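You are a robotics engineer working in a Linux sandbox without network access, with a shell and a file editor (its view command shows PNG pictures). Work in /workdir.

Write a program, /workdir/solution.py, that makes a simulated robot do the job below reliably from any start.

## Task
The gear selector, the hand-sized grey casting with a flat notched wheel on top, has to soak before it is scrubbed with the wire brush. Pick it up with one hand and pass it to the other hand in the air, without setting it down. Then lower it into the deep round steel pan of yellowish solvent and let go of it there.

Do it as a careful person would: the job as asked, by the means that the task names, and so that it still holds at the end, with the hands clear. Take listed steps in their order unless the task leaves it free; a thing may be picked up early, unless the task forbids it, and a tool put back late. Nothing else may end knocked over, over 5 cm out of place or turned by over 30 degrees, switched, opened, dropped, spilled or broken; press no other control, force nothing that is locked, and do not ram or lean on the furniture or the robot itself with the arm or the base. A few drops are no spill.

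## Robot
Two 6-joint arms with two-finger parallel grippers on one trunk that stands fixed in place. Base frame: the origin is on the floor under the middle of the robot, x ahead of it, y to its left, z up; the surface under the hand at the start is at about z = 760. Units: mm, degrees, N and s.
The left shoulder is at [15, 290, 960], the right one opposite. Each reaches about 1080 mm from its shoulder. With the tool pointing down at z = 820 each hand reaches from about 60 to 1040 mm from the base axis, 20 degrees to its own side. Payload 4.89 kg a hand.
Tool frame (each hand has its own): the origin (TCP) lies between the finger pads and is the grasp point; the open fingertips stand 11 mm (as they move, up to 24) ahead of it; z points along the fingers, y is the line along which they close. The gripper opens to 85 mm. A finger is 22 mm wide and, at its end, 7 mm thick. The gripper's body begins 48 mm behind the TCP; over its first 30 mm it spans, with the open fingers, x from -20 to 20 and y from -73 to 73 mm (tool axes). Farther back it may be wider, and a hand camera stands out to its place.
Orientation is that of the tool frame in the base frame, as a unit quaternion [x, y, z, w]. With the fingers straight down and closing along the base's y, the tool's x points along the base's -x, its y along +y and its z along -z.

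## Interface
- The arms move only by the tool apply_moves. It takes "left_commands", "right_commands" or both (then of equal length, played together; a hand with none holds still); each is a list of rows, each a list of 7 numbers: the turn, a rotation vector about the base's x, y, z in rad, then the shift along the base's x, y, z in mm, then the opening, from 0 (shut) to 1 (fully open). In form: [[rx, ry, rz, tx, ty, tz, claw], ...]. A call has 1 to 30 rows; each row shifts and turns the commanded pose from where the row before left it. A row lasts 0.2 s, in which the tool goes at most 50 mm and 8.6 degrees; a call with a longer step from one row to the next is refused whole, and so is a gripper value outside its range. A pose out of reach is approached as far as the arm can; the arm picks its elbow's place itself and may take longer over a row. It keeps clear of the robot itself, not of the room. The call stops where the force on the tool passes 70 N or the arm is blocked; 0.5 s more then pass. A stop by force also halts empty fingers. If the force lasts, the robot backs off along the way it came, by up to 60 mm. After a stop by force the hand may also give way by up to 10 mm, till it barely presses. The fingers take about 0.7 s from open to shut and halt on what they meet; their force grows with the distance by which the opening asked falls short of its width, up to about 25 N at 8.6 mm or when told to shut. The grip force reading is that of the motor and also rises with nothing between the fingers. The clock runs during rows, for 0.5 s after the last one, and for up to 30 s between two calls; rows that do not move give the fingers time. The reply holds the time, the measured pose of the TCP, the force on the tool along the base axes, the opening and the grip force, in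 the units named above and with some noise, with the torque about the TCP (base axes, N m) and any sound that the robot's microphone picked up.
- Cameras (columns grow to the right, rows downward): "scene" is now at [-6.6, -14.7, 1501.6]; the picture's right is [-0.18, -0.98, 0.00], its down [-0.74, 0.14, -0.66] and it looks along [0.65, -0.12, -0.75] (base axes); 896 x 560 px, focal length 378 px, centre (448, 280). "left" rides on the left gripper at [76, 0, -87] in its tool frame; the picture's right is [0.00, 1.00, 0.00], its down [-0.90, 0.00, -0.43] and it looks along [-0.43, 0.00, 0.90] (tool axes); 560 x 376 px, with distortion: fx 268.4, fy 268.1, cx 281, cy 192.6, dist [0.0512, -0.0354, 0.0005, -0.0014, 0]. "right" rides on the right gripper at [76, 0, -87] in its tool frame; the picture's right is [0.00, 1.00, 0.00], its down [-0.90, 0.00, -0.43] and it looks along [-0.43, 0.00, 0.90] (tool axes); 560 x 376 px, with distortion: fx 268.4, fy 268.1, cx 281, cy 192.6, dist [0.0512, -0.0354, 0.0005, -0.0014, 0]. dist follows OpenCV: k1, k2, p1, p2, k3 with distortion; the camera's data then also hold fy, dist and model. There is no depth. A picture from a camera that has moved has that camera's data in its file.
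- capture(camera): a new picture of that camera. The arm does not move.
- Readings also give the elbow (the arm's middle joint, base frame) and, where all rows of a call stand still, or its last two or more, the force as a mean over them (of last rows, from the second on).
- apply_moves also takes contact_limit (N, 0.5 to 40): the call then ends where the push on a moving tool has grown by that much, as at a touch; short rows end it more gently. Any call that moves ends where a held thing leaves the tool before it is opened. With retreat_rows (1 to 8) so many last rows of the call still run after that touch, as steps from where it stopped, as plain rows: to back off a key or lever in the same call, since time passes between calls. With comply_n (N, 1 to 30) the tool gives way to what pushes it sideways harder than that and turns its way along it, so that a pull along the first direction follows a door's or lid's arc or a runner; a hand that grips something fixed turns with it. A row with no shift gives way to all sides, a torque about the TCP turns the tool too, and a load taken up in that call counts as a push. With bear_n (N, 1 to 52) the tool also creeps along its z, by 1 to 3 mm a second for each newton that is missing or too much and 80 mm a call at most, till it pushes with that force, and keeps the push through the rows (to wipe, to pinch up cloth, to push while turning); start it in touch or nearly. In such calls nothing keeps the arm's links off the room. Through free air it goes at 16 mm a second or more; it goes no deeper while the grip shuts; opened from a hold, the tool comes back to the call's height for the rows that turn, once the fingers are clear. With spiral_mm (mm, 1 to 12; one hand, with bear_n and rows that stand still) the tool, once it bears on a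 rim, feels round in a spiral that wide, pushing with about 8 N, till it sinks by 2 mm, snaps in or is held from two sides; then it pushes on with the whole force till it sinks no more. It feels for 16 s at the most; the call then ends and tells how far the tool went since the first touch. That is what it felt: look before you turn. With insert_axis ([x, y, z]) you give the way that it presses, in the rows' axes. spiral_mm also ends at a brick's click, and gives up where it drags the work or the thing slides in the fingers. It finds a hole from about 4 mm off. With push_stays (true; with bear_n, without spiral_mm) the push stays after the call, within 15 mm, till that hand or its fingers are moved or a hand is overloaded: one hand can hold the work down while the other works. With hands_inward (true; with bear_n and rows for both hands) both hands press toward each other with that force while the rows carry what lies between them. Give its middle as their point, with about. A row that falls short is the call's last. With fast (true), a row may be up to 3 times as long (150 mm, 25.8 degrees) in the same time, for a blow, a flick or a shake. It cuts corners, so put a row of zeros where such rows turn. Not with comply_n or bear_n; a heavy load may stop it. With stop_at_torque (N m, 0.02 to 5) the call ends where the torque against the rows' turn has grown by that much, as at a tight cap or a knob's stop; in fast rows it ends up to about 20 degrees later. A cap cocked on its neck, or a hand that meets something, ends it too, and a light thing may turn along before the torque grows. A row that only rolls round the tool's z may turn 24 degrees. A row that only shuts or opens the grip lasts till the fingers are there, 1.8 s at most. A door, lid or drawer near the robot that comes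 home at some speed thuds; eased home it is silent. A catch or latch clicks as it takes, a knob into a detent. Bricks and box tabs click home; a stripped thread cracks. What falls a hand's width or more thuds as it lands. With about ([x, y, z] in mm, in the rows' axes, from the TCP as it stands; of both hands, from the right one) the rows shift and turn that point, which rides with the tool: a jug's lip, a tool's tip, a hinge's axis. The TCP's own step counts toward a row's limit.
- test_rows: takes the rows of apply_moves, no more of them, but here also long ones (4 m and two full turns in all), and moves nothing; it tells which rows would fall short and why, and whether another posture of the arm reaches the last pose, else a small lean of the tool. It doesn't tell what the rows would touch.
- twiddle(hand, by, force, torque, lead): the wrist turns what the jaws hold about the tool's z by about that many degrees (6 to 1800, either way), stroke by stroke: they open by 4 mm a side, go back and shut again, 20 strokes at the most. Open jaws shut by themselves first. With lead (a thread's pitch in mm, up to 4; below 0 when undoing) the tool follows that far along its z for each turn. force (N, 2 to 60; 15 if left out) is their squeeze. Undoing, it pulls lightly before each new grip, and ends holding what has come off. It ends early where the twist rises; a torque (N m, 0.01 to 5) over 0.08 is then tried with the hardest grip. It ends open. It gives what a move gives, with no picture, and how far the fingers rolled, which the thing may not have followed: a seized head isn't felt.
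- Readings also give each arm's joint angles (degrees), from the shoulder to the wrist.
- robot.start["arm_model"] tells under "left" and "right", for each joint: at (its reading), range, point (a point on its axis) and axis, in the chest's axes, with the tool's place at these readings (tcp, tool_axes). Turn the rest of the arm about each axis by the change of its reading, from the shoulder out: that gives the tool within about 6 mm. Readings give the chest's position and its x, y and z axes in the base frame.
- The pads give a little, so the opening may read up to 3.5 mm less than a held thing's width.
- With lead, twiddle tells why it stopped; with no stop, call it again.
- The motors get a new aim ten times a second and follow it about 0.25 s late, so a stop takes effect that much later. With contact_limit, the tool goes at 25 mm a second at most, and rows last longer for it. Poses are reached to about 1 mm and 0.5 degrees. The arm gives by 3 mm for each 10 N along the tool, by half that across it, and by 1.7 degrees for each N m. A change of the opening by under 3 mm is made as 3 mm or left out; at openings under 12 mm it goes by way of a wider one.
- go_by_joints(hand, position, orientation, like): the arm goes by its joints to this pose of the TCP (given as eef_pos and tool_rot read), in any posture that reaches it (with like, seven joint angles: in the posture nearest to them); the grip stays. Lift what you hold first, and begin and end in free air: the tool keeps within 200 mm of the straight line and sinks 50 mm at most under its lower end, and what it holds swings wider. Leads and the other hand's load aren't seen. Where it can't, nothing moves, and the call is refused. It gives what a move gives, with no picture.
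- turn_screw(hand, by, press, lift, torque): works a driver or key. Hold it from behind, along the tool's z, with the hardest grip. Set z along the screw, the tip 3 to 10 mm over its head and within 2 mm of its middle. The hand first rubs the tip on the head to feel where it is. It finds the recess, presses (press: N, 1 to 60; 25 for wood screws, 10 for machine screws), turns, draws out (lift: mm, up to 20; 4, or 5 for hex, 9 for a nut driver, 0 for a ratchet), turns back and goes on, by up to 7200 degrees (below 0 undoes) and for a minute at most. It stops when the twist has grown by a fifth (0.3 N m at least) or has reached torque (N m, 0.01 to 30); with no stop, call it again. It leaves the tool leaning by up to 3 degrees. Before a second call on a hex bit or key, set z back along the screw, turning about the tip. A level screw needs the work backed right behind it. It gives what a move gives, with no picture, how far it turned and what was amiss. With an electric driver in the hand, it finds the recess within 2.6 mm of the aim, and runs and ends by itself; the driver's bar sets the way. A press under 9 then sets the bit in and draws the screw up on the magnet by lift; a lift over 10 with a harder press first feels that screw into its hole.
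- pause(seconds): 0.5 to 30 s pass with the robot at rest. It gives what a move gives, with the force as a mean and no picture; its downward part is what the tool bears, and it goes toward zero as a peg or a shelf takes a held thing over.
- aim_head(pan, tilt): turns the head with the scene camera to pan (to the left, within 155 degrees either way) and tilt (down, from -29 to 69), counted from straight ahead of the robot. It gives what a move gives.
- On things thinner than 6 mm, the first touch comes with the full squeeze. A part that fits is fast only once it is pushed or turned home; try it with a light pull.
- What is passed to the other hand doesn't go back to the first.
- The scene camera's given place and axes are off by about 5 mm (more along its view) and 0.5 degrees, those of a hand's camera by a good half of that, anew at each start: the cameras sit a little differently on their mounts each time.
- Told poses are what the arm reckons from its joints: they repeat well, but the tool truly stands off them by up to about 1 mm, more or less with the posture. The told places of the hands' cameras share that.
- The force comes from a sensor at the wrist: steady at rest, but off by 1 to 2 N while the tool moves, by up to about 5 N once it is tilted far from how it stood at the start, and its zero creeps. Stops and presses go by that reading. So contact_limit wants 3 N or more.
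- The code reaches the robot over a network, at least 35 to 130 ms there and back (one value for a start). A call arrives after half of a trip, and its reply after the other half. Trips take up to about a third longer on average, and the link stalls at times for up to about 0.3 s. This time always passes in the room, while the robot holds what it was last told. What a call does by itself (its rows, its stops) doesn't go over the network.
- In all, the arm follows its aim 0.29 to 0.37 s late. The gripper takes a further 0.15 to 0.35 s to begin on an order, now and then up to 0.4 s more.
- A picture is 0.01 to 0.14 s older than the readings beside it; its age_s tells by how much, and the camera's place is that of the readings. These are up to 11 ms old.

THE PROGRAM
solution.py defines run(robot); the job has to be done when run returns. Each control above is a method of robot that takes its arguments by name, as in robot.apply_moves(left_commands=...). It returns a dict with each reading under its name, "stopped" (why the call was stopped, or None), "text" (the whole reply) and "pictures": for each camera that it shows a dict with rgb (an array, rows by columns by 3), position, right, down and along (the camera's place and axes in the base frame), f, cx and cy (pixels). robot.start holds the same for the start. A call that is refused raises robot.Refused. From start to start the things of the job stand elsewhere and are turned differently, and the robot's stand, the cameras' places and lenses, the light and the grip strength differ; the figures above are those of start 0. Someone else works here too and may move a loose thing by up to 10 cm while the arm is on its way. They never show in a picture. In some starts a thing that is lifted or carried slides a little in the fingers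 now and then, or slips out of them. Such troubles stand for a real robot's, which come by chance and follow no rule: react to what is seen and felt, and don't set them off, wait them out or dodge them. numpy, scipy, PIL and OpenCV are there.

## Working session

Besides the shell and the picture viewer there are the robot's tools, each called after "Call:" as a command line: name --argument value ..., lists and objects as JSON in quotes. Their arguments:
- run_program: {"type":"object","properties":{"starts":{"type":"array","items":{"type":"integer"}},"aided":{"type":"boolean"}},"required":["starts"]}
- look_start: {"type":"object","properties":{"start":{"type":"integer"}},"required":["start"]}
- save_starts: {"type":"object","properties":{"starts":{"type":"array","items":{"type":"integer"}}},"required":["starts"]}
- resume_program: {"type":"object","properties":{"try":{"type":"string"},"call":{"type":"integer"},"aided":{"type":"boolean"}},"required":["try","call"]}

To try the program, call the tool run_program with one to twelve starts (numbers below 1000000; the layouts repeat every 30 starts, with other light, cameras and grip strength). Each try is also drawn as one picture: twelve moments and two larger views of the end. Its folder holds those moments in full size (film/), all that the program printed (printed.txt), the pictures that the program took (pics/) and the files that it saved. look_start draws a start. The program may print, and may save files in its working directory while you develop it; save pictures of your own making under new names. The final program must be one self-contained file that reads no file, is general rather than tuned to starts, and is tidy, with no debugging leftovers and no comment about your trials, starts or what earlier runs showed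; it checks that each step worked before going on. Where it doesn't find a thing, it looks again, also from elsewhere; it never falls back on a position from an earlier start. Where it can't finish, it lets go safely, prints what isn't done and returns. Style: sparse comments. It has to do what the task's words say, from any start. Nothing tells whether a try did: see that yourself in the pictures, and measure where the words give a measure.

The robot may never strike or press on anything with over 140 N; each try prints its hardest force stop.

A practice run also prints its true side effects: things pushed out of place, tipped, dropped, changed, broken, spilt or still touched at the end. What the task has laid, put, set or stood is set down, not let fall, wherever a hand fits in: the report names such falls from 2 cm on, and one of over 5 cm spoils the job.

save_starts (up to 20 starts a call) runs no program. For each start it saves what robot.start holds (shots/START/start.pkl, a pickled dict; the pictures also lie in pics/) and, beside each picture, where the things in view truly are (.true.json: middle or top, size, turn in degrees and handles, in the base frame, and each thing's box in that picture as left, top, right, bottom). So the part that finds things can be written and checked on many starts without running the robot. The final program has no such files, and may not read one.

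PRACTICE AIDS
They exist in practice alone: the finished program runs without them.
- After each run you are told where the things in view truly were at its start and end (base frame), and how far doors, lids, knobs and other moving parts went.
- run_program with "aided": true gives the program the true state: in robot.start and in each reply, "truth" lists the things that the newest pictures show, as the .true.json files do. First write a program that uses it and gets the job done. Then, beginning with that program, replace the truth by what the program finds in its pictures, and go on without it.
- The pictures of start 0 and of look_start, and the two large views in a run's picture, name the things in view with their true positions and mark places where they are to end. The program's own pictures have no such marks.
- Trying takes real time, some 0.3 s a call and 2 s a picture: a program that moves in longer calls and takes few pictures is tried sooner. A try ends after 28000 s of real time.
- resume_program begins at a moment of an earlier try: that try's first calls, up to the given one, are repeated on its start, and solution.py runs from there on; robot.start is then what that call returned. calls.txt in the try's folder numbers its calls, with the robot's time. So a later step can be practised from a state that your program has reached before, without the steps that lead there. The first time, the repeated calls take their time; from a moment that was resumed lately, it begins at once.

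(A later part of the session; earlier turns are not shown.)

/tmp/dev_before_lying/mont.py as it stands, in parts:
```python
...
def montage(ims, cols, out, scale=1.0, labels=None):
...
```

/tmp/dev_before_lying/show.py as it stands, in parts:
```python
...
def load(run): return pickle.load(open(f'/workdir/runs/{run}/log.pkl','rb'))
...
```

Call:
run_program --starts '[4,6,8,10,11,13,14,16,17,18,19,20]' --aided true

```text
start 4: the program ran to its end; ended at 130 s after 48 calls; force stops 0; side effects: none; picture: runs/016_start4/film.png
truly, at the start (base frame, mm): gear selector middle [819.0, 147.0, 788.0], turned 41.0 degrees; parts wash pan middle [521.0, -129.0, 798.0], turned -54.0 degrees; roller lever middle [777.0, 129.0, 814.0], turned to 0.1 degrees (shut 0.0, open 18.0); selector wheel middle [822.0, 143.0, 807.0], turned to 0.0 degrees (shut -36.0, open 36.0)
truly, at the end (base frame, mm): gear selector middle [476.0, -153.0, 799.0], turned 113.0 degrees; parts wash pan middle [521.0, -129.0, 798.0], turned -54.0 degrees; piston middle [520.0, -810.0, 790.0], turned -60.0 degrees; stator plate middle [505.0, -895.0, 770.0], turned -80.0 degrees
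truly, parts that move: roller lever turns from 0 (shut) to 18 (open) degrees: 0.1 at the start, 0.1 to 0.1 on the way, 0.1 at the end; selector wheel turns from -36 (shut) to 36 (open) degrees: 0 at the start, 0 to 0 on the way, 0 at the end; lever roller turns from 0 (shut) to 360 (open) degrees: 0.2 at the start, 0.1 to 0.3 on the way, 0.3 at the end
  [39] stopped: stopped in row 9 (right hand): the force on the tool changed by as much as was asked; the commanded pose now lies on the row's line, as far along as the tool got @ attempt:1090/set_down:1059/feel:708/do:760
  [41] stopped: stopped in row 2 (right hand): the force on the tool changed by as much as was asked; the commanded pose now lies on the row's line, as far along as the tool got @ attempt:1090/set_down:1068/feel:708/do:760
STAT [0.24888888888888888]

start 6: the program ran to its end; ended at 124 s after 47 calls; force stops 0; side effects: none; picture: runs/016_start6/film.png
truly, at the start (base frame, mm): gear selector middle [819.0, 92.0, 788.0], turned -108.0 degrees; parts wash pan middle [501.0, 12.0, 798.0], turned -88.0 degrees; selector wheel middle [813.0, 94.0, 807.0], turned to 0.0 degrees (shut -36.0, open 36.0)
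truly, at the end (base frame, mm): gear selector middle [490.0, 4.0, 792.0], turned 118.0 degrees; parts wash pan middle [501.0, 12.0, 798.0], turned -88.0 degrees; piston middle [520.0, -860.0, 790.0], turned -60.0 degrees
truly, parts that move: selector wheel turns from -36 (shut) to 36 (open) degrees: 0 at the start, 0 to 0 on the way, 0 at the end; roller lever turns from 0 (shut) to 18 (open) degrees: 0.1 at the start, 0.1 to 0.1 on the way, 0.1 at the end; lever roller turns from 0 (shut) to 360 (open) degrees: 0.2 at the start, 0.1 to 0.5 on the way, 0.5 at the end
  [38] stopped: stopped in row 12 (right hand): the force on the tool changed by as much as was asked; the commanded pose now lies on the row's line, as far along as the tool got @ attempt:1090/set_down:1059/feel:708/do:760
STAT [0.3161111111111111]

start 8: the program ran to its end; ended at 131 s after 48 calls; force stops 0; side effects: none; picture: runs/016_start8/film.png
truly, at the start (base frame, mm): gear selector middle [908.0, 106.0, 788.0], turned -75.0 degrees; parts wash pan middle [453.0, -131.0, 798.0], turned -25.0 degrees; wire brush middle [744.0, -364.0, 775.0], turned 68.0 degrees; domed hub cap middle [883.0, -196.0, 798.0], turned -90.0 degrees
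truly, at the end (base frame, mm): gear selector middle [453.0, -146.0, 792.0], turned 162.0 degrees; parts wash pan middle [453.0, -131.0, 798.0], turned -25.0 degrees; piston middle [470.0, -810.0, 790.0], turned -60.0 degrees; stator plate middle [455.0, -895.0, 770.0], turned -80.0 degrees
truly, parts that move: roller lever turns from 0 (shut) to 18 (open) degrees: 0.1 at the start, 0.1 to 0.1 on the way, 0.1 at the end; selector wheel turns from -36 (shut) to 36 (open) degrees: 0 at the start, 0 to 0 on the way, 0 at the end; lever roller turns from 0 (shut) to 360 (open) degrees: 0.1 at the start, 0 to 0.3 on the way, 0.1 at the end
  [39] stopped: stopped in row 12 (right hand): the force on the tool changed by as much as was asked; the commanded pose now lies on the row's line, as far along as the tool got @ attempt:1090/set_down:1059/feel:708/do:760
STAT [0.31333333333333335]

start 10: the program ran to its end; ended at 151 s after 51 calls; force stops 0; side effects: none; picture: runs/016_start10/film.png
truly, at the start (base frame, mm): gear selector middle [847.0, 216.0, 788.0], turned 80.0 degrees; parts wash pan middle [607.0, -287.0, 798.0], turned 124.0 degrees; roller lever middle [826.0, 176.0, 814.0], turned to 0.1 degrees (shut 0.0, open 18.0); wire brush middle [844.0, -364.0, 775.0], turned 68.0 degrees
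truly, at the end (base frame, mm): gear selector middle [599.0, -289.0, 792.0], turned 83.0 degrees; parts wash pan middle [607.0, -287.0, 798.0], turned 124.0 degrees; piston middle [570.0, -810.0, 790.0], turned -60.0 degrees
truly, parts that move: roller lever turns from 0 (shut) to 18 (open) degrees: 0.1 at the start, 0.1 to 0.1 on the way, 0.1 at the end; lever roller turns from 0 (shut) to 360 (open) degrees: 0.1 at the start, 0 to 0.2 on the way, 0 at the end; selector wheel turns from -36 (shut) to 36 (open) degrees: 0 at the start, 0 to 0 on the way, 0 at the end
  [42] stopped: stopped in row 12 (right hand): the force on the tool changed by as much as was asked; the commanded pose now lies on the row's line, as far along as the tool got @ attempt:1090/set_down:1059/feel:708/do:760
  [44] stopped: stopped in row 2 (right hand): the force on the tool changed by as much as was asked; the commanded pose now lies on the row's line, as far along as the tool got @ attempt:1090/set_down:1068/feel:708/do:760
STAT [0.31666666666666665]

start 11: the program ran to its end; ended at 231 s after 93 calls; force stops 0; side effects: selector was dropped, not set down; gear selector was let fall 7 cm into its place; picture: runs/016_start11/film.png
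truly, at the start (base frame, mm): gear selector middle [778.0, 133.0, 788.0], turned 88.0 degrees; parts wash pan middle [499.0, -22.0, 798.0], turned 104.0 degrees; selector wheel middle [784.0, 133.0, 807.0], turned to 0.0 degrees (shut -36.0, open 36.0); roller lever middle [763.0, 90.0, 814.0], turned to 0.1 degrees (shut 0.0, open 18.0); wire brush middle [744.0, -364.0, 775.0], turned 68.0 degrees
truly, at the end (base frame, mm): gear selector middle [498.0, -68.0, 797.0], turned 28.0 degrees; parts wash pan middle [499.0, -24.0, 798.0], turned 104.0 degrees; piston middle [470.0, -810.0, 790.0], turned -60.0 degrees; stator plate middle [455.0, -895.0, 770.0], turned -80.0 degrees
truly, parts that move: selector wheel turns from -36 (shut) to 36 (open) degrees: 0 at the start, 0 to 0.1 on the way, 0 at the end; roller lever turns from 0 (shut) to 18 (open) degrees: 0.1 at the start, 0.1 to 0.2 on the way, 0.1 at the end; lever roller turns from 0 (shut) to 360 (open) degrees: 0.2 at the start, -1.8 to 0.2 on the way, -0.8 at the end
ed: stopped in row 5 (right hand): the force on the tool changed by as much as was asked; the commanded pose now lies on the row's line, as far along as the tool got @ attempt:1090/set_down:1058/feel:708/do:760
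Trouble: the selector did not come to rest on the bottom
  [62] stopped: stopped in row 5 (right hand): the force on the tool changed by as much as was asked; the commanded pose now lies on the row's line, as far along as the tool got @ attempt:1090/set_down:1058/feel:708/do:760
Trouble: the selector did not come to rest on the bottom
  [66] stopped: stopped in row 5 (right hand): the force on the tool changed by as much as was asked; the commanded pose now lies on the row's line, as far along as the tool got @ attempt:1090/set_down:1058/feel:708/do:760
Trouble: the selector did not come to rest on the bottom
  [70] stopped: stopped in row 5 (right hand): the force on the tool changed by as much as was asked; the commanded pose now lies on the row's line, as far along as the tool got @ attempt:1090/set_down:1058/feel:708/do:760
Trouble: the selector did not come to rest on the bottom
  [74] stopped: stopped in row 5 (right hand): the force on the tool changed by as much as was asked; the commanded pose now lies on the row's line, as far along as the tool got @ attempt:1090/set_down:1058/feel:708/do:760
Trouble: the selector did not come to rest on the bottom
  [78] stopped: stopped in row 5 (right hand): the force on the tool changed by as much as was asked; the commanded pose now lies on the row's line, as far along as the tool got @ attempt:1090/set_down:1058/feel:708/do:760
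Trouble: the selector did not come to rest on the bottom
  [82] stopped: stopped in row 5 (right hand): the force on the tool changed by as much as was asked; the commanded pose now lies on the row's line, as far along as the tool got @ attempt:1090/set_down:1058/feel:708/do:760
Trouble: the selector did not come to rest on the bottom
  [86] stopped: stopped in row 5 (right hand): the force on the tool changed by as much as was asked; the commanded pose now lies on the row's line, as far along as the tool got @ attempt:1090/set_down:1058/feel:708/do:760
Trouble: the selector did not come to rest on the bottom
  [88] stopped: stopped in row 29 (right hand): the held thing left the tool; the commanded pose is now the measured one @ recover:1098/go:716/feel:708/do:760
Trouble: the selector slipped out of the right hand
Not done: the selector was not lowered into the pan.
STAT []

start 13: the program ran to its end; ended at 133 s after 47 calls; force stops 0; side effects: none; picture: runs/016_start13/film.png
truly, at the start (base frame, mm): gear selector middle [952.0, 118.0, 788.0], turned -72.0 degrees; parts wash pan middle [544.0, -353.0, 798.0], turned 124.0 degrees; spark plug middle [350.0, 750.0, 810.0], turned -70.0 degrees; cylinder head middle [350.0, 750.0, 782.0], turned -70.0 degrees; wire brush middle [794.0, -364.0, 775.0], turned 68.0 degrees
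truly, at the end (base frame, mm): gear selector middle [545.0, -362.0, 792.0], turned 94.0 degrees; parts wash pan middle [544.0, -353.0, 798.0], turned 124.0 degrees; piston middle [520.0, -810.0, 790.0], turned -60.0 degrees; roller lever middle [535.0, -406.0, 818.0], turned to 0.1 degrees (shut 0.0, open 18.0); lever roller middle [550.0, -402.0, 815.0], turned to 0.1 degrees (shut 0.0, open 360.0); selector wheel middle [551.0, -362.0, 811.0], turned to 0.0 degrees (shut -36.0, open 36.0); stator plate middle [505.0, -895.0, 770.0], turned -80.0 degrees
truly, parts that move: roller lever turns from 0 (shut) to 18 (open) degrees: 0.1 at the start, 0.1 to 0.1 on the way, 0.1 at the end; selector wheel turns from -36 (shut) to 36 (open) degrees: 0 at the start, 0 to 0 on the way, 0 at the end; lever roller turns from 0 (shut) to 360 (open) degrees: 0.1 at the start, 0 to 0.1 on the way, 0.1 at the end
  [38] stopped: stopped in row 13 (right hand): the force on the tool changed by as much as was asked; the commanded pose now lies on the row's line, as far along as the tool got @ attempt:1090/set_down:1059/feel:708/do:760
  [40] stopped: stopped in row 2 (right hand): the force on the tool changed by as much as was asked; the commanded pose now lies on the row's line, as far along as the tool got @ attempt:1090/set_down:1068/feel:708/do:760
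STAT [0.31722222222222224]

start 14: the program ran to its end; ended at 130 s after 48 calls; force stops 0; side effects: none; picture: runs/016_start14/film.png
truly, at the start (base frame, mm): gear selector middle [869.0, 91.0, 788.0], turned 169.0 degrees; parts wash pan middle [607.0, -207.0, 798.0], turned -159.0 degrees; wire brush middle [844.0, -364.0, 775.0], turned 68.0 degrees; selector wheel middle [871.0, 97.0, 807.0], turned to 0.0 degrees (shut -36.0, open 36.0)
truly, at the end (base frame, mm): gear selector middle [591.0, -213.0, 792.0], turned 85.0 degrees; parts wash pan middle [607.0, -207.0, 798.0], turned -159.0 degrees; piston middle [570.0, -810.0, 790.0], turned -60.0 degrees
truly, parts that move: selector wheel turns from -36 (shut) to 36 (open) degrees: 0 at the start, 0 to 0 on the way, 0 at the end; roller lever turns from 0 (shut) to 18 (open) degrees: 0.1 at the start, 0.1 to 0.1 on the way, 0.1 at the end; lever roller turns from 0 (shut) to 360 (open) degrees: -1 at the start, -1.2 to -1 on the way, -1.2 at the end
  [39] stopped: stopped in row 11 (right hand): the force on the tool changed by as much as was asked; the commanded pose now lies on the row's line, as far along as the tool got @ attempt:1090/set_down:1059/feel:708/do:760
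STAT [0.30944444444444447]

start 16: the program ran to its end; ended at 120 s after 47 calls; force stops 0; side effects: none; picture: runs/016_start16/film.png
truly, at the start (base frame, mm): gear selector middle [876.0, 91.0, 788.0], turned 28.0 degrees; parts wash pan middle [609.0, -188.0, 798.0], turned -29.0 degrees; roller lever middle [832.0, 83.0, 814.0], turned to 0.1 degrees (shut 0.0, open 18.0)
truly, at the end (base frame, mm): gear selector middle [563.0, -185.0, 799.0], turned 81.0 degrees; parts wash pan middle [609.0, -188.0, 798.0], turned -29.0 degrees; cylinder head middle [400.0, 700.0, 782.0], turned -70.0 degrees; piston middle [570.0, -860.0, 790.0], turned -60.0 degrees
truly, parts that move: roller lever turns from 0 (shut) to 18 (open) degrees: 0.1 at the start, 0.1 to 0.1 on the way, 0.1 at the end; lever roller turns from 0 (shut) to 360 (open) degrees: 0.1 at the start, -0.2 to 0.1 on the way, -0 at the end; selector wheel turns from -36 (shut) to 36 (open) degrees: 0 at the start, 0 to 0 on the way, 0 at the end
  [38] stopped: stopped in row 5 (right hand): the force on the tool changed by as much as was asked; the commanded pose now lies on the row's line, as far along as the tool got @ attempt:1090/set_down:1059/feel:708/do:760
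STAT [0.25333333333333335]

start 17: the program ran to its end; ended at 141 s after 49 calls; force stops 0; side effects: none; picture: runs/016_start17/film.png
truly, at the start (base frame, mm): gear selector middle [883.0, 101.0, 788.0], turned 157.0 degrees; parts wash pan middle [543.0, -45.0, 798.0], turned -89.0 degrees; wire brush middle [794.0, -414.0, 775.0], turned 68.0 degrees; domed hub cap middle [933.0, -246.0, 798.0], turned -90.0 degrees; steel strap middle [1008.0, -253.0, 819.0], turned -45.0 degrees; flywheel side crankcase middle [911.0, -184.0, 789.0], turned -90.0 degrees
truly, at the end (base frame, mm): gear selector middle [533.0, -51.0, 792.0], turned 100.0 degrees; parts wash pan middle [543.0, -45.0, 798.0], turned -89.0 degrees; piston middle [520.0, -860.0, 790.0], turned -60.0 degrees
truly, parts that move: selector wheel turns from -36 (shut) to 36 (open) degrees: 0 at the start, 0 to 0 on the way, 0 at the end; roller lever turns from 0 (shut) to 18 (open) degrees: 0.1 at the start, 0.1 to 0.1 on the way, 0.1 at the end; lever roller turns from 0 (shut) to 360 (open) degrees: 0.3 at the start, -1.3 to 0.3 on the way, -1.3 at the end
  [40] stopped: stopped in row 12 (right hand): the force on the tool changed by as much as was asked; the commanded pose now lies on the row's line, as far along as the tool got @ attempt:1090/set_down:1059/feel:708/do:760
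  [42] stopped: stopped in row 2 (right hand): the force on the tool changed by as much as was asked; the commanded pose now lies on the row's line, as far along as the tool got @ attempt:1090/set_down:1068/feel:708/do:760
STAT [0.31444444444444447]

start 18: the program ran to its end; ended at 191 s after 64 calls; force stops 0; side effects: none; picture: runs/016_start18/film.png
truly, at the start (base frame, mm): gear selector middle [983.0, 105.0, 788.0], turned -73.0 degrees; parts wash pan middle [576.0, -24.0, 798.0], turned 162.0 degrees
truly, at the end (base frame, mm): gear selector middle [537.0, -37.0, 792.0], turned -88.0 degrees; parts wash pan middle [576.0, -24.0, 798.0], turned 162.0 degrees; piston middle [520.0, -810.0, 790.0], turned -60.0 degrees; stator plate middle [505.0, -895.0, 770.0], turned -80.0 degrees
truly, parts that move: roller lever turns from 0 (shut) to 18 (open) degrees: 0.1 at the start, 0.1 to 0.1 on the way, 0.1 at the end; selector wheel turns from -36 (shut) to 36 (open) degrees: 0 at the start, 0 to 0 on the way, 0 at the end; lever roller turns from 0 (shut) to 360 (open) degrees: 0 at the start, -0.1 to 0 on the way, 0 at the end
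  [17] stopped: stopped in row 6 (left hand): the held thing left the tool; the commanded pose is now the measured one @ attempt:1087/pick:988/go:716/feel:708/do:760
Trouble: the selector slipped out of the left hand
  [55] stopped: stopped in row 11 (right hand): the force on the tool changed by as much as was asked; the commanded pose now lies on the row's line, as far along as the tool got @ attempt:1090/set_down:1059/feel:708/do:760
STAT [0.295]

start 19: the program ran to its end; ended at 234 s after 92 calls; force stops 0; side effects: none; picture: runs/016_start19/film.png
truly, at the start (base frame, mm): gear selector middle [824.0, 80.0, 788.0], turned -4.0 degrees; parts wash pan middle [520.0, -342.0, 798.0], turned 70.0 degrees; wire brush middle [744.0, -364.0, 775.0], turned 68.0 degrees
truly, at the end (base frame, mm): gear selector middle [477.0, -371.0, 799.0], turned 122.0 degrees; parts wash pan middle [519.0, -342.0, 798.0], turned 70.0 degrees; piston middle [470.0, -810.0, 790.0], turned -60.0 degrees; roller lever middle [477.0, -422.0, 788.0], turned to 0.1 degrees (shut 0.0, open 18.0); selector wheel middle [462.0, -380.0, 807.0], turned to 0.0 degrees (shut -36.0, open 36.0); stator plate middle [455.0, -895.0, 770.0], turned -80.0 degrees
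truly, parts that move: roller lever turns from 0 (shut) to 18 (open) degrees: 0.1 at the start, 0 to 0.9 on the way, 0.1 at the end; selector wheel turns from -36 (shut) to 36 (open) degrees: 0 at the start, 0 to 0.7 on the way, 0 at the end; lever roller turns from 0 (shut) to 360 (open) degrees: 0.2 at the start, 0.2 to 227.8 on the way, 227.8 at the end
  [35] stopped: stopped in row 19 (right hand): the held thing left the tool; the commanded pose is now the measured one @ attempt:1090/hover:1048/go:716/feel:708/do:760
Trouble: the selector slipped out of the right hand
  [52] stopped: stopped in row 4 (right hand): the held thing left the tool; the commanded pose is now the measured one @ attempt:1087/pick:991/bring_in:999/go:716/feel:708/do:760
Trouble: the selector slipped out of the right hand
  [73] stopped: stopped in row 7 (right hand): the force on the tool changed by as much as was asked; the commanded pose now lies on the row's line, as far along as the tool got @ attempt:1090/set_down:1058/feel:708/do:760
Trouble: the selector did not come to rest on the bottom
  [78] stopped: stopped in row 4 (right hand): the force on the tool changed by as much as was asked; the commanded pose now lies on the row's line, as far along as the tool got @ attempt:1090/set_down:1059/feel:708/do:760
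Trouble: the selector did not come to rest on the bottom
  [83] stopped: stopped in row 6 (right hand): the force on the tool changed by as much as was asked; the commanded pose now lies on the row's line, as far along as the tool got @ attempt:1090/set_down:1059/feel:708/do:760
STAT [[0.84, 0.31, 0.23, 0.2, 0.31], 0.8495424389839172, 0.8232973217964172, [0.83, 0.23, 0.25, 0.82, 0.27], 0.84808349609375, 0.8292967677116394, 0.25277777777777777]

start 20: the program ran to its end; ended at 180 s after 68 calls; force stops 0; side effects: none; picture: runs/016_start20/film.png
truly, at the start (base frame, mm): gear selector middle [874.0, 189.0, 788.0], turned -158.0 degrees; parts wash pan middle [535.0, -254.0, 798.0], turned -102.0 degrees; wire brush middle [744.0, -314.0, 775.0], turned 68.0 degrees; domed hub cap middle [883.0, -146.0, 798.0], turned -90.0 degrees
truly, at the end (base frame, mm): gear selector middle [531.0, -273.0, 792.0], turned 116.0 degrees; parts wash pan middle [535.0, -254.0, 798.0], turned -102.0 degrees; piston middle [470.0, -760.0, 790.0], turned -60.0 degrees; stator plate middle [455.0, -845.0, 770.0], turned -80.0 degrees; roller lever middle [538.0, -318.0, 818.0], turned to 0.1 degrees (shut 0.0, open 18.0)
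truly, parts that move: selector wheel turns from -36 (shut) to 36 (open) degrees: 0 at the start, 0 to 0 on the way, 0 at the end; roller lever turns from 0 (shut) to 18 (open) degrees: 0.1 at the start, 0.1 to 0.1 on the way, 0.1 at the end; lever roller turns from 0 (shut) to 360 (open) degrees: 53.7 at the start, 53.6 to 53.7 on the way, 53.6 at the end
  [37] stopped: stopped in row 20 (right hand): the held thing left the tool; the commanded pose is now the measured one @ attempt:1090/hover:1048/go:716/feel:708/do:760
Trouble: the selector slipped out of the right hand
  [59] stopped: stopped in row 12 (right hand): the force on the tool changed by as much as was asked; the commanded pose now lies on the row's line, as far along as the tool got @ attempt:1090/set_down:1059/feel:708/do:760
  [61] stopped: stopped in row 2 (right hand): the force on the tool changed by as much as was asked; the commanded pose now lies on the row's line, as far along as the tool got @ attempt:1090/set_down:1068/feel:708/do:760
STAT [[0.8, 0.81, 0.3, 0.36, 0.25], 0.8014948964118958, 0.8247271180152893, 0.31055555555555553]
```

```bash
cd /workdir && head -c 2500 runs/016_start11/printed.txt; python dev/show.py 016_start11 16 68; for s in 4 16; do echo; python dev/show.py 016_start$s 24 48; done
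```

```text
  [17] stopped: stopped in row 6 (left hand): the held thing left the tool; the commanded pose is now the measured one @ attempt:1087/pick:988/go:716/feel:708/do:760
Trouble: the selector slipped out of the left hand
  [54] stopped: stopped in row 5 (right hand): the force on the tool changed by as much as was asked; the commanded pose now lies on the row's line, as far along as the tool got @ attempt:1090/set_down:1058/feel:708/do:760
Trouble: the selector did not come to rest on the bottom
  [58] stopped: stopped in row 5 (right hand): the force on the tool changed by as much as was asked; the commanded pose now lies on the row's line, as far along as the tool got @ attempt:1090/set_down:1058/feel:708/do:760
Trouble: the selector did not come to rest on the bottom
  [62] stopped: stopped in row 5 (right hand): the force on the tool changed by as much as was asked; the commanded pose now lies on the row's line, as far along as the tool got @ attempt:1090/set_down:1058/feel:708/do:760
Trouble: the selector did not come to rest on the bottom
  [66] stopped: stopped in row 5 (right hand): the force on the tool changed by as much as was asked; the commanded pose now lies on the row's line, as far along as the tool got @ attempt:1090/set_down:1058/feel:708/do:760
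Trouble: the selector did not come to rest on the bottom
  [70] stopped: stopped in row 5 (right hand): the force on the tool changed by as much as was asked; the commanded pose now lies on the row's line, as far along as the tool got @ attempt:1090/set_down:1058/feel:708/do:760
Trouble: the selector did not come to rest on the bottom
  [74] stopped: stopped in row 5 (right hand): the force on the tool changed by as much as was asked; the commanded pose now lies on the row's line, as far along as the tool got @ attempt:1090/set_down:1058/feel:708/do:760
Trouble: the selector did not come to rest on the bottom
  [78] stopped: stopped in row 5 (right hand): the force on the tool changed by as much as was asked; the commanded pose now lies on the row's line, as far along as the tool got @ attempt:1090/set_down:1058/feel:708/do:760
Trouble: the selector did not come to rest on the bottom
  [82] stopped: stopped in row 5 (right hand): the force on the tool changed by as much as was asked; the commanded pose now lies on the row's line, as far along as the tool got @ attempt:1090/set_down:1058/feel:708/do:760
Trouble: the selector did not come to rest on the bottom
  [86] stopped: stopped in row 5 (right han 16  44.2 apply_m 5/seize:727/set_opening:723/do:760 l [780. 130. 808.] w76.2 F[-0.4, 0.9, -0.2]
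 17  46.2 apply_m 87/pick:988/go:716/feel:708/do:760 l [780. 130. 834.] w66.2 F[0.2, 0.2, 0.3]
 18  47.5 apply_m ecover:1101/set_opening:723/do:760 l [780. 130. 834.] w81.0 F[0.3, 0.2, -0.1]
 19  50.9 apply_m recover:1102/feel:708/do:760       l [779. 136. 904.] w81.0 F[0.0, 0.4, -0.8]
 20  56.7 apply_m 09/rise:897/go:716/feel:708/do:760 l [ 779.  136. 1030.] w81.0 F[-0.8, 0.3, -0.2]
 21  58.1 apply_m verlook:910/set_opening:723/do:760 l [ 779.  136. 1030.] w85.1 F[-0.9, 0.2, -0.1]
 22  62.2 apply_m verlook:911/go:716/feel:708/do:760 l [ 781.  130. 1080.] w85.1 F[-0.5, 0.1, -0.5]
 23   0.0 capture :912/look:741/view:733/picture:771 left part [774. 129. 760.] tilt 0
 24  67.3 apply_m ach_for:966/go:716/feel:708/do:760 l [ 724.  130. 1050.] w85.1 F[-0.2, -0.2, 0.0]
 25  73.0 apply_m ach_for:968/go:716/feel:708/do:760 l [774. 139. 936.] w85.1 F[-0.5, 0.1, -0.2]
 26   0.0 capture reach_for:970/view:733/picture:771 left part [774. 129. 760.] tilt 0
 27  77.2 apply_m ach_for:968/go:716/feel:708/do:760 l [774. 131. 852.] w85.1 F[0.0, -0.4, 0.0]
 28   0.0 capture reach_for:970/view:733/picture:771 left part [774. 129. 760.] tilt 0
 29  79.8 apply_m ach_for:973/go:716/feel:708/do:760 l [774. 128. 808.] w85.1 F[-1.1, 0.0, 0.6]
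 30  81.1 apply_m 5/seize:727/set_opening:723/do:760 l [774. 128. 808.] w76.2 F[-2.4, 0.1, 1.9]
 31  83.1 apply_m 87/pick:988/go:716/feel:708/do:760 l [774. 128. 832.] w76.2 F[-0.8, -0.2, -4.6]
 32   0.0 capture eck_grip:1005/view:733/picture:771 left part [774. 129. 785.] tilt 0 l: [-0.9 -0.5 47.4] z[-0.08 -0.02 -1.  ]
 33  87.7 apply_m ring_in:999/go:716/feel:708/do:760 l [725. 120. 910.] w76.2 F[-0.3, 0.2, -4.9]
 34  94.9 apply_m resent:1016/go:716/feel:708/do:760 l [701. 158. 914.] w77.0 F[0.7, -1.0, -4.0]
 35 101.5 apply_m resent:1016/go:716/feel:708/do:760 l [673. 205. 919.] w77.0 F[-1.1, 0.4, -5.0]
 36 103.2 apply_m resent:1016/go:716/feel:708/do:760 l [672. 207. 919.] w77.0 F[-1.6, 0.3, -4.4]
 37 104.5 apply_m d_over:1022/set_opening:723/do:760 r [ 380. -619. 1100.] w69.9 F[0.6, -0.2, -0.6]
 38 110.5 apply_m d_over:1023/go:716/feel:708/do:760 r [ 534.  123. 1078.] w70.3 F[-1.0, 0.3, -0.6]
 39 112.2 apply_m d_over:1024/go:716/feel:708/do:760 r [580. 154. 976.] w70.3 F[-1.2, 0.7, -0.4]
 40   0.0 capture eck_grip:1005/view:733/picture:771 left part [647. 186. 871.] tilt 40 l: [-7.6 -2.4 58. ] z[ 0.   -0.02 -1.  ]
 41 115.1 apply_m d_over:1030/go:716/feel:708/do:760 r [600. 174. 947.] w70.3 F[-1.2, 0.3, 0.3]
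 42 117.9 apply_m 089/hand_over:1031/feel:708/do:760 r [638. 193. 910.] w69.9 F[-0.9, 0.7, -0.1]
 43 119.4 apply_m 1/seize:727/set_opening:723/do:760 r [639. 192. 910.] w55.5 F[-0.3, 0.1, 1.0]
 44 120.5 apply_m d_over:1038/set_opening:723/do:760 l [672. 206. 920.] w85.1 F[-1.6, 0.5, -0.4]
 45 123.0 apply_m d_over:1039/go:716/feel:708/do:760 l [696. 222. 954.] w85.1 F[-1.7, 0.3, -0.9]
 46   0.0 capture eck_grip:1005/view:733/picture:771 left part [647. 185. 869.] tilt 40 r: [-24.2 -18.   27.9] z[ 0.58  0.81 -0.01]
 47 124.6 apply_m d_over:1041/go:716/feel:708/do:760 l [ 738.  248. 1010.] w85.1 F[-1.3, 0.3, -0.7]
 48 126.0 apply_m 02/rise:897/go:716/feel:708/do:760 l [ 739.  248. 1030.] w85.1 F[-1.3, 0.7, -0.8]
 49 132.7 apply_m 42/park:903/go:716/feel:708/do:760 l [ 388.  611. 1099.] w85.1 F[0.0, -0.3, 0.3]
 50 134.0 apply_m 42/park:903/go:716/feel:708/do:760 l [ 380.  619. 1100.] w85.1 F[-0.5, 0.0, 0.2]
 51 140.8 apply_m /hover:1048/go:716/feel:708/do:760 r [549.  54. 943.] w55.1 F[2.1, -1.7, -2.3]
 52 146.1 apply_m /hover:1048/go:716/feel:708/do:760 r [489. -39. 965.] w54.8 F[-1.4, 0.8, -2.4]
 53   0.0 capture 1049/look:741/view:733/picture:771 right part [480. -30. 917.] tilt 44 r: [-31.3 -25.8  28.1] z[0.64 0.77 0.01]
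 54 149.8 apply_m 1090/set_down:1058/feel:708/do:760 r [488. -39. 900.] w54.8 F[-1.4, 0.9, -2.9]
 55 151.4 apply_m t_down:1062/go:716/feel:708/do:760 r [489. -39. 924.] w54.8 F[-1.4, 0.9, -3.1]
 56 152.9 apply_m /hover:1048/go:716/feel:708/do:760 r [489. -39. 964.] w54.8 F[-1.0, 1.2, -3.4]
 57   0.0 capture 1049/look:741/view:733/picture:771 right part [472. -33. 909.] tilt 45 r: [-38.7 -32.   27.1] z[0.7  0.71 0.02]
 58 156.7 apply_m 1090/set_down:1058/feel:708/do:760 r [489. -40. 899.] w54.8 F[-1.2, 0.8, -2.8]
 59 158.3 apply_m t_down:1062/go:716/feel:708/do:760 r [489. -40. 924.] w54.8 F[-1.0, 1.0, -3.0]
 60 159.7 apply_m /hover:1048/go:716/feel:708/do:760 r [489. -39. 964.] w54.8 F[-1.7, 1.1, -3.0]
 61   0.0 capture 1049/look:741/view:733/picture:771 right part [473. -32. 910.] tilt 44 r: [-38.3 -31.1  27.4] z[0.7  0.71 0.  ]
 62 163.4 apply_m 1090/set_down:1058/feel:708/do:760 r [489. -40. 898.] w54.8 F[-1.5, 0.2, -2.8]
 63 165.1 apply_m t_down:1062/go:716/feel:708/do:760 r [489. -40. 924.] w54.8 F[-1.6, 1.6, -3.3]
 64 166.5 apply_m /hover:1048/go:716/feel:708/do:760 r [489. -39. 964.] w54.8 F[-1.5, 1.0, -2.8]
 65   0.0 capture 1049/look:741/view:733/picture:771 right part [472. -33. 910.] tilt 43 r: [-37.6 -31.9  27.5] z[ 0.69  0.72 -0.01]
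 66 170.3 apply_m 1090/set_down:1058/feel:708/do:760 r [489. -39. 897.] w54.8 F[-0.6, 1.1, -2.6]
 67 172.0 apply_m t_down:1062/go:716/feel:708/do:760 r [489. -39. 923.] w54.8 F[-0.8, 0.8, -3.1]
 68 173.8 apply_m /hover:1048/go:716/feel:708/do:760 r [489. -40. 964.] w54.8 F[-1.4, 0.6, -3.5]

 24  66.0 apply_m d_over:1024/go:716/feel:708/do:760 r [519. 104. 976.] w70.3 F[-1.5, 0.3, 0.2]
 25   0.0 capture eck_grip:1005/view:733/picture:771 left part [582. 140. 877.] tilt 39 l: [-0.4 -0.6 54.3] z[-0.08 -0.02 -1.  ]
 26  68.7 apply_m d_over:1030/go:716/feel:708/do:760 r [537. 120. 949.] w70.3 F[-0.4, -0.4, 0.4]
 27  71.5 apply_m 089/hand_over:1031/feel:708/do:760 r [573. 144. 915.] w70.3 F[-0.9, 0.4, 0.4]
 28  73.2 apply_m 1/seize:727/set_opening:723/do:760 r [574. 144. 916.] w55.1 F[-0.8, 0.5, 2.5]
 29  74.3 apply_m d_over:1038/set_opening:723/do:760 l [610. 158. 920.] w85.1 F[-1.6, -1.7, 0.8]
 30  76.8 apply_m d_over:1039/go:716/feel:708/do:760 l [636. 173. 954.] w85.1 F[-0.9, -1.4, 0.5]
 31   0.0 capture eck_grip:1005/view:733/picture:771 left part [582. 140. 874.] tilt 39 r: [-23.5 -19.4  28.5] z[0.57 0.82 0.01]
 32  78.7 apply_m d_over:1041/go:716/feel:708/do:760 l [ 680.  197. 1009.] w85.1 F[-1.5, -2.1, 0.9]
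 33  80.2 apply_m 02/rise:897/go:716/feel:708/do:760 l [ 680.  197. 1030.] w85.1 F[-1.3, -1.4, 1.1]
 34  84.7 apply_m 42/park:903/go:716/feel:708/do:760 l [ 380.  620. 1101.] w85.1 F[0.7, 0.0, 0.0]
 35  91.7 apply_m /hover:1048/go:716/feel:708/do:760 r [540. -14. 945.] w55.1 F[-1.0, -0.5, -5.8]
 36  97.6 apply_m /hover:1048/go:716/feel:708/do:760 r [ 513. -140.  968.] w55.1 F[0.7, 0.3, -3.8]
 37   0.0 capture 1049/look:741/view:733/picture:771 right part [ 510. -133.  925.] tilt 44 r: [-26.5 -21.2  28.1] z[0.59 0.81 0.02]
 38 103.1 apply_m 1090/set_down:1058/feel:708/do:760 r [ 514. -140.  851.] w54.7 F[0.2, 0.2, -3.3]
 39 105.4 apply_m 1090/set_down:1059/feel:708/do:760 r [ 514. -140.  842.] w54.7 F[1.0, 0.4, -4.1]
 40 107.1 apply_m t_down:1067/set_opening:723/do:760 r [ 513. -140.  842.] w63.1 F[0.1, 0.2, 3.0]
 41 108.2 apply_m 1090/set_down:1068/feel:708/do:760 r [ 514. -140.  842.] w63.1 F[0.6, -0.2, 3.5]
 42 109.5 apply_m t_down:1069/set_opening:723/do:760 r [ 514. -140.  841.] w85.1 F[1.0, -0.2, 0.3]
 43 110.6 apply_m t_down:1070/go:716/feel:708/do:760 r [ 514. -140.  840.] w85.1 F[1.2, -0.3, 0.2]
 44 114.0 apply_m t_down:1073/go:716/feel:708/do:760 r [ 558. -141.  893.] w85.1 F[1.3, 0.3, -0.5]
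 45 120.2 apply_m 09/rise:897/go:716/feel:708/do:760 r [ 558. -141. 1030.] w85.1 F[1.2, 0.2, -0.2]
 46 125.1 apply_m verlook:911/go:716/feel:708/do:760 r [ 552. -130. 1040.] w85.1 F[0.2, 0.0, -0.5]
 47   0.0 capture :912/look:741/view:733/picture:771 right part [ 503. -143.  798.] tilt 84
 48 129.7 apply_m 82/park:903/go:716/feel:708/do:760 r [ 380. -620. 1100.] w85.1 F[-0.4, 0.7, -0.3]

 24  65.0 apply_m d_over:1024/go:716/feel:708/do:760 r [578.  55. 976.] w70.5 F[-0.5, 2.5, 0.2]
 25   0.0 capture eck_grip:1005/view:733/picture:771 left part [640.  90. 880.] tilt 40 l: [ 1.5  0.5 52.8] z[-0.06 -0.01 -1.  ]
 26  67.5 apply_m d_over:1030/go:716/feel:708/do:760 r [596.  71. 953.] w70.5 F[0.6, 2.9, -0.3]
 27  70.3 apply_m 089/hand_over:1031/feel:708/do:760 r [632.  94. 918.] w70.5 F[0.3, 2.6, 0.6]
 28  71.5 apply_m 1/seize:727/set_opening:723/do:760 r [632.  94. 918.] w54.7 F[0.2, 2.9, 0.7]
 29  72.8 apply_m d_over:1038/set_opening:723/do:760 l [670. 107. 920.] w85.1 F[-3.2, 2.8, 0.1]
 30  75.2 apply_m d_over:1039/go:716/feel:708/do:760 l [696. 122. 953.] w85.1 F[-3.3, 2.9, -0.1]
 31   0.0 capture eck_grip:1005/view:733/picture:771 left part [640.  90. 878.] tilt 40 r: [-21.5 -20.2  27.5] z[0.5  0.86 0.02]
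 32  76.9 apply_m d_over:1041/go:716/feel:708/do:760 l [ 741.  146. 1008.] w85.1 F[-3.4, 2.3, 0.4]
 33  78.8 apply_m 02/rise:897/go:716/feel:708/do:760 l [ 718.  156. 1030.] w85.1 F[-2.7, 2.7, -0.3]
 34  83.7 apply_m 42/park:903/go:716/feel:708/do:760 l [ 380.  620. 1100.] w85.1 F[-0.3, -0.8, 0.3]
 35  90.6 apply_m /hover:1048/go:716/feel:708/do:760 r [ 593. -198.  967.] w55.3 F[0.3, 1.2, -2.6]
 36   0.0 capture 1049/look:741/view:733/picture:771 right part [ 587. -189.  921.] tilt 43 r: [-28.4 -26.2  27.2] z[0.61 0.79 0.01]
 37  96.1 apply_m 1090/set_down:1058/feel:708/do:760 r [ 593. -198.  848.] w55.3 F[2.2, -1.1, -1.0]
 38  97.7 apply_m 1090/set_down:1059/feel:708/do:760 r [ 593. -198.  846.] w55.3 F[1.3, 0.4, -2.2]
 39  98.9 apply_m t_down:1067/set_opening:723/do:760 r [ 593. -197.  846.] w62.9 F[0.4, 0.6, 1.3]
 40 100.1 apply_m 1090/set_down:1068/feel:708/do:760 r [ 593. -198.  833.] w63.3 F[-0.9, 0.6, 5.0]
 41 101.5 apply_m t_down:1069/set_opening:723/do:760 r [ 593. -198.  832.] w85.1 F[0.3, 0.5, 1.7]
 42 102.6 apply_m t_down:1070/go:716/feel:708/do:760 r [ 593. -198.  844.] w85.1 F[0.6, -0.3, 1.5]
 43 106.0 apply_m t_down:1073/go:716/feel:708/do:760 r [ 631. -220.  896.] w85.1 F[0.8, 0.7, 1.7]
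 44 112.0 apply_m 09/rise:897/go:716/feel:708/do:760 r [ 632. -220. 1030.] w85.1 F[1.1, 0.5, 1.6]
 45 115.7 apply_m verlook:911/go:716/feel:708/do:760 r [ 640. -189. 1040.] w85.1 F[0.0, 0.1, 0.9]
 46   0.0 capture :912/look:741/view:733/picture:771 right part [ 591. -190.  797.] tilt 84
 47 120.0 apply_m 82/park:903/go:716/feel:708/do:760 r [ 379. -620. 1100.] w85.1 F[-0.1, 0.4, -0.1]
```

View /workdir/runs/016_start11/film.png

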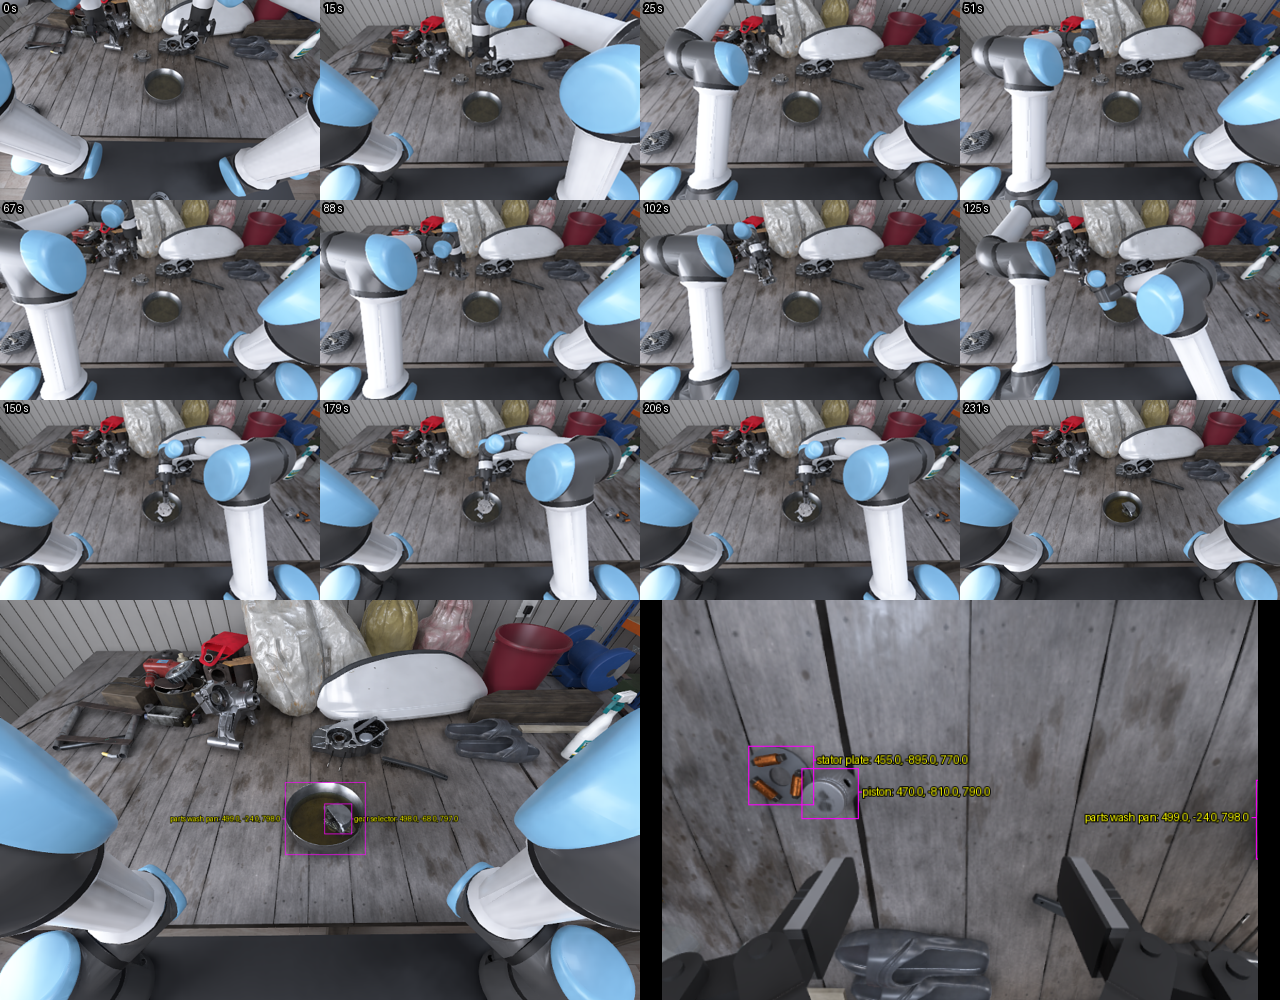

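```bash
cd /workdir; python dev/show.py 016_start19 30 92 | cut -c1-150; echo; python dev/show.py 016_start20 36 70 | grep capture; python dev/show.py 016_start18 16 70 | grep capture
```

```text
 30  72.2 apply_m d_over:1039/go:716/feel:708/do:760 l [640. 112. 954.] w85.2 F[1.0, -2.6, -2.0]
 31   0.0 capture eck_grip:1005/view:733/picture:771 left part [584.  96. 882.] tilt 39 r: [-21.8 -19.8  26.2] z[0.51 0.86 0.01]
 32  73.9 apply_m d_over:1041/go:716/feel:708/do:760 l [ 690.  125. 1011.] w85.2 F[1.5, -3.1, -2.4]
 33  75.6 apply_m 02/rise:897/go:716/feel:708/do:760 l [ 676.  131. 1030.] w85.2 F[1.2, -1.8, -2.4]
 34  80.5 apply_m 42/park:903/go:716/feel:708/do:760 l [ 381.  620. 1100.] w85.2 F[0.1, 0.0, -0.9]
 35  84.9 apply_m /hover:1048/go:716/feel:708/do:760 r [559.  -0. 932.] w44.4 F[-0.4, -0.5, 1.7]
 36  86.2 apply_m ecover:1101/set_opening:723/do:760 r [559.  -0. 932.] w59.3 F[-0.5, -0.3, 1.5]
 37  89.7 apply_m recover:1102/feel:708/do:760       r [512.  28. 976.] w59.3 F[-0.5, -1.0, 1.6]
 38  92.5 apply_m 09/rise:897/go:716/feel:708/do:760 r [ 512.   28. 1030.] w59.3 F[-0.6, -0.7, 1.7]
 39  93.9 apply_m verlook:910/set_opening:723/do:760 r [ 512.   28. 1030.] w85.2 F[-0.8, -0.8, 1.7]
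 40  98.0 apply_m verlook:911/go:716/feel:708/do:760 r [ 557.  -12. 1080.] w85.2 F[-0.1, 0.5, -0.3]
 41   0.0 capture :912/look:741/view:733/picture:771 right part [655. -36. 793.] tilt 84
 42 103.2 apply_m verlook:911/go:716/feel:708/do:760 r [ 681.  -39. 1034.] w85.2 F[-0.1, 0.0, 0.0]
 43   0.0 capture :912/look:741/view:733/picture:771 right part [655. -36. 793.] tilt 84
 44 104.7 apply_m 87/pick:979/set_opening:723/do:760 r [ 681.  -39. 1035.] w70.3 F[-0.3, 0.2, 0.2]
 45 109.0 apply_m ach_for:966/go:716/feel:708/do:760 r [ 625.    6. 1050.] w70.3 F[0.1, -0.9, 0.6]
 46 114.5 apply_m ach_for:968/go:716/feel:708/do:760 r [676.   3. 944.] w70.1 F[0.0, -0.4, 1.1]
 47   0.0 capture :970/look:741/view:733/picture:771 right part [655. -36. 793.] tilt 84
 48 118.7 apply_m ach_for:968/go:716/feel:708/do:760 r [680. -16. 863.] w70.3 F[-0.6, 0.4, 0.4]
 49 121.2 apply_m ach_for:973/go:716/feel:708/do:760 r [680. -24. 818.] w70.1 F[0.0, 0.1, 0.9]
 50 122.7 apply_m 5/seize:727/set_opening:723/do:760 r [680. -24. 820.] w55.7 F[1.3, 0.2, 3.6]
 51 124.6 apply_m 87/pick:988/go:716/feel:708/do:760 r [681. -25. 843.] w55.2 F[-0.7, -0.2, -3.4]
 52 127.8 apply_m ring_in:999/go:716/feel:708/do:760 r [681. -24. 910.] w44.4 F[-0.1, -0.4, 0.6]
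 53 129.1 apply_m ecover:1101/set_opening:723/do:760 r [681. -24. 910.] w59.3 F[0.0, -0.3, 0.3]
 54 132.6 apply_m recover:1102/feel:708/do:760       r [680. -10. 978.] w59.3 F[0.0, -0.8, 0.2]
 55 135.4 apply_m 09/rise:897/go:716/feel:708/do:760 r [ 680.  -10. 1030.] w59.3 F[-0.1, -0.1, 0.2]
 56 136.8 apply_m verlook:910/set_opening:723/do:760 r [ 681.  -10. 1030.] w85.2 F[-0.2, -0.2, 0.3]
 57 141.1 apply_m verlook:911/go:716/feel:708/do:760 r [ 653.  -35. 1080.] w85.2 F[0.6, 0.2, -0.1]
 58   0.0 capture :912/look:741/view:733/picture:771 right part [649. -15. 794.] tilt 84
 59 145.7 apply_m verlook:911/go:716/feel:708/do:760 r [ 674.  -20. 1035.] w85.2 F[-0.3, -0.1, 0.3]
 60   0.0 capture :912/look:741/view:733/picture:771 right part [649. -15. 794.] tilt 84
 61 147.3 apply_m 87/pick:979/set_opening:723/do:760 r [ 675.  -20. 1035.] w70.3 F[-0.4, -0.1, 0.1]
 62 151.2 apply_m ach_for:966/go:716/feel:708/do:760 r [ 623.   23. 1050.] w70.3 F[0.1, -0.1, 0.6]
 63 156.6 apply_m ach_for:968/go:716/feel:708/do:760 r [673.  20. 944.] w70.3 F[-0.5, -0.2, 1.1]
 64   0.0 capture :970/look:741/view:733/picture:771 right part [649. -15. 794.] tilt 84
 65 160.8 apply_m ach_for:968/go:716/feel:708/do:760 r [675.   3. 862.] w70.3 F[-0.6, -0.5, 1.3]
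 66 163.3 apply_m ach_for:973/go:716/feel:708/do:760 r [676.  -6. 818.] w70.3 F[-0.3, -0.4, 1.3]
 67 164.6 apply_m 5/seize:727/set_opening:723/do:760 r [676.  -6. 819.] w55.2 F[1.9, -0.8, 3.3]
 68 166.5 apply_m 87/pick:988/go:716/feel:708/do:760 r [675.  -6. 843.] w55.2 F[0.4, -0.3, -3.6]
 69 170.3 apply_m ring_in:999/go:716/feel:708/do:760 r [676.  -6. 918.] w55.2 F[0.1, 0.1, -4.0]
 70 177.1 apply_m /hover:1048/go:716/feel:708/do:760 r [ 536. -306.  952.] w54.7 F[0.4, -0.4, -3.5]
 71 180.0 apply_m /hover:1048/go:716/feel:708/do:760 r [ 506. -370.  959.] w54.7 F[1.1, 0.1, -4.1]
 72   0.0 capture 1049/look:741/view:733/picture:771 right part [ 499. -366.  916.] tilt 44 r: [-17.  -29.1  27.3] z[0.34 0.94 0.01]
 73 185.7 apply_m 1090/set_down:1058/feel:708/do:760 r [ 506. -371.  844.] w54.7 F[1.0, -0.6, -3.7]
 74 189.4 apply_m t_down:1062/go:716/feel:708/do:760 r [ 506. -370.  918.] w54.7 F[0.6, -0.3, -4.4]
 75 190.9 apply_m /hover:1048/go:716/feel:708/do:760 r [ 506. -371.  958.] w54.7 F[0.4, -0.4, -4.3]
 76   0.0 capture 1049/look:741/view:733/picture:771 right part [ 499. -366.  916.] tilt 43 r: [-16.4 -29.4  27.9] z[0.32 0.95 0.01]
 77 196.4 apply_m 1090/set_down:1058/feel:708/do:760 r [ 506. -370.  842.] w55.2 F[2.8, -0.6, -1.8]
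 78 197.8 apply_m 1090/set_down:1059/feel:708/do:760 r [ 506. -370.  842.] w55.2 F[1.5, -0.2, -3.6]
 79 201.6 apply_m t_down:1062/go:716/feel:708/do:760 r [ 505. -370.  918.] w55.2 F[1.2, -0.6, -4.3]
 80 203.2 apply_m /hover:1048/go:716/feel:708/do:760 r [ 506. -370.  959.] w55.2 F[0.5, 0.0, -4.5]
 81   0.0 capture 1049/look:741/view:733/picture:771 right part [ 499. -366.  917.] tilt 43 r: [-16.6 -28.8  27.3] z[0.34 0.94 0.  ]
 82 208.7 apply_m 1090/set_down:1058/feel:708/do:760 r [ 506. -370.  842.] w55.2 F[1.7, -0.6, -2.8]
 83 210.4 apply_m 1090/set_down:1059/feel:708/do:760 r [ 506. -370.  839.] w55.2 F[0.9, -0.2, -3.2]
 84 212.2 apply_m t_down:1067/set_opening:723/do:760 r [ 505. -370.  840.] w62.9 F[-0.7, -0.7, 2.6]
 85 213.5 apply_m 1090/set_down:1068/feel:708/do:760 r [ 506. -370.  824.] w62.9 F[0.3, -0.3, 1.1]
 86 214.8 apply_m t_down:1069/set_opening:723/do:760 r [ 506. -370.  824.] w85.2 F[-0.4, -0.3, 0.8]
 87 216.0 apply_m t_down:1070/go:716/feel:708/do:760 r [ 507. -370.  837.] w85.2 F[0.7, -0.2, -0.5]
 88 219.5 apply_m t_down:1073/go:716/feel:708/do:760 r [ 549. -359.  889.] w85.2 F[0.3, -0.9, 0.2]
 89 225.8 apply_m 09/rise:897/go:716/feel:708/do:760 r [ 549. -359. 1030.] w85.2 F[0.4, -0.6, -0.3]
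 90 230.1 apply_m verlook:911/go:716/feel:708/do:760 r [ 549. -342. 1040.] w85.2 F[0.1, -0.1, -0.5]
 91   0.0 capture :912/look:741/view:733/picture:771 right part [ 501. -357.  798.] tilt 84
 92 233.6 apply_m 82/park:903/go:716/feel:708/do:760 r [ 380. -620. 1100.] w85.2 F[0.6, -0.2, 0.3]

 43   0.0 capture :912/look:741/view:733/picture:771 right part [615.  78. 794.] tilt 84
 45   0.0 capture :912/look:741/view:733/picture:771 right part [615.  78. 794.] tilt 84
 49   0.0 capture :970/look:741/view:733/picture:771 right part [615.  78. 794.] tilt 84
 57   0.0 capture 1049/look:741/view:733/picture:771 right part [ 519. -276.  920.] tilt 41 r: [-12.2 -23.6  27.9] z[ 0.18  0.98 -0.03]
 67   0.0 capture :912/look:741/view:733/picture:771 right part [ 533. -273.  764.] tilt 0
 23   0.0 capture :912/look:741/view:733/picture:771 left part [976. 110. 760.] tilt 0
 26   0.0 capture reach_for:970/view:733/picture:771 left part [976. 110. 760.] tilt 0
 28   0.0 capture reach_for:970/view:733/picture:771 left part [976. 110. 760.] tilt 0
 32   0.0 capture eck_grip:1005/view:733/picture:771 left part [976. 110. 785.] tilt 0 l: [-1.4  0.9 48.7] z[ 0.25  0.09 -0.96]
 40   0.0 capture eck_grip:1005/view:733/picture:771 left part [588. 239. 878.] tilt 33 l: [ 1.6  0.1 52.8] z[ 0.33  0.13 -0.94]
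 46   0.0 capture eck_grip:1005/view:733/picture:771 left part [590. 237. 876.] tilt 33 r: [10.1 26.3 27.7] z[-0.4  -0.91  0.  ]
 53   0.0 capture 1049/look:741/view:733/picture:771 right part [544. -35. 924.] tilt 43 r: [12.  32.  27.4] z[-0.39 -0.92  0.02]
 63   0.0 capture :912/look:741/view:733/picture:771 right part [534. -35. 764.] tilt 0
```

```bash
cd /workdir && python - <<'E'
import sys;sys.path.insert(0,'dev')
from show import *
ims=[];lab=[]
for run,ks in (('016_start11',[46,53,57]),('016_start16',[36,46]),('016_start19',[72])):
    L=load(run)
    for k in ks:
        for c,p in L[k]['reply'].get('pictures',{}).items():
            ims.append(np.ascontiguousarray(p['rgb'][...,::-1]));lab.append(f'{run} {k} {c}')
montage(ims,3,'view/a.png',1.0,lab)
E
```

```text
(no output)
```

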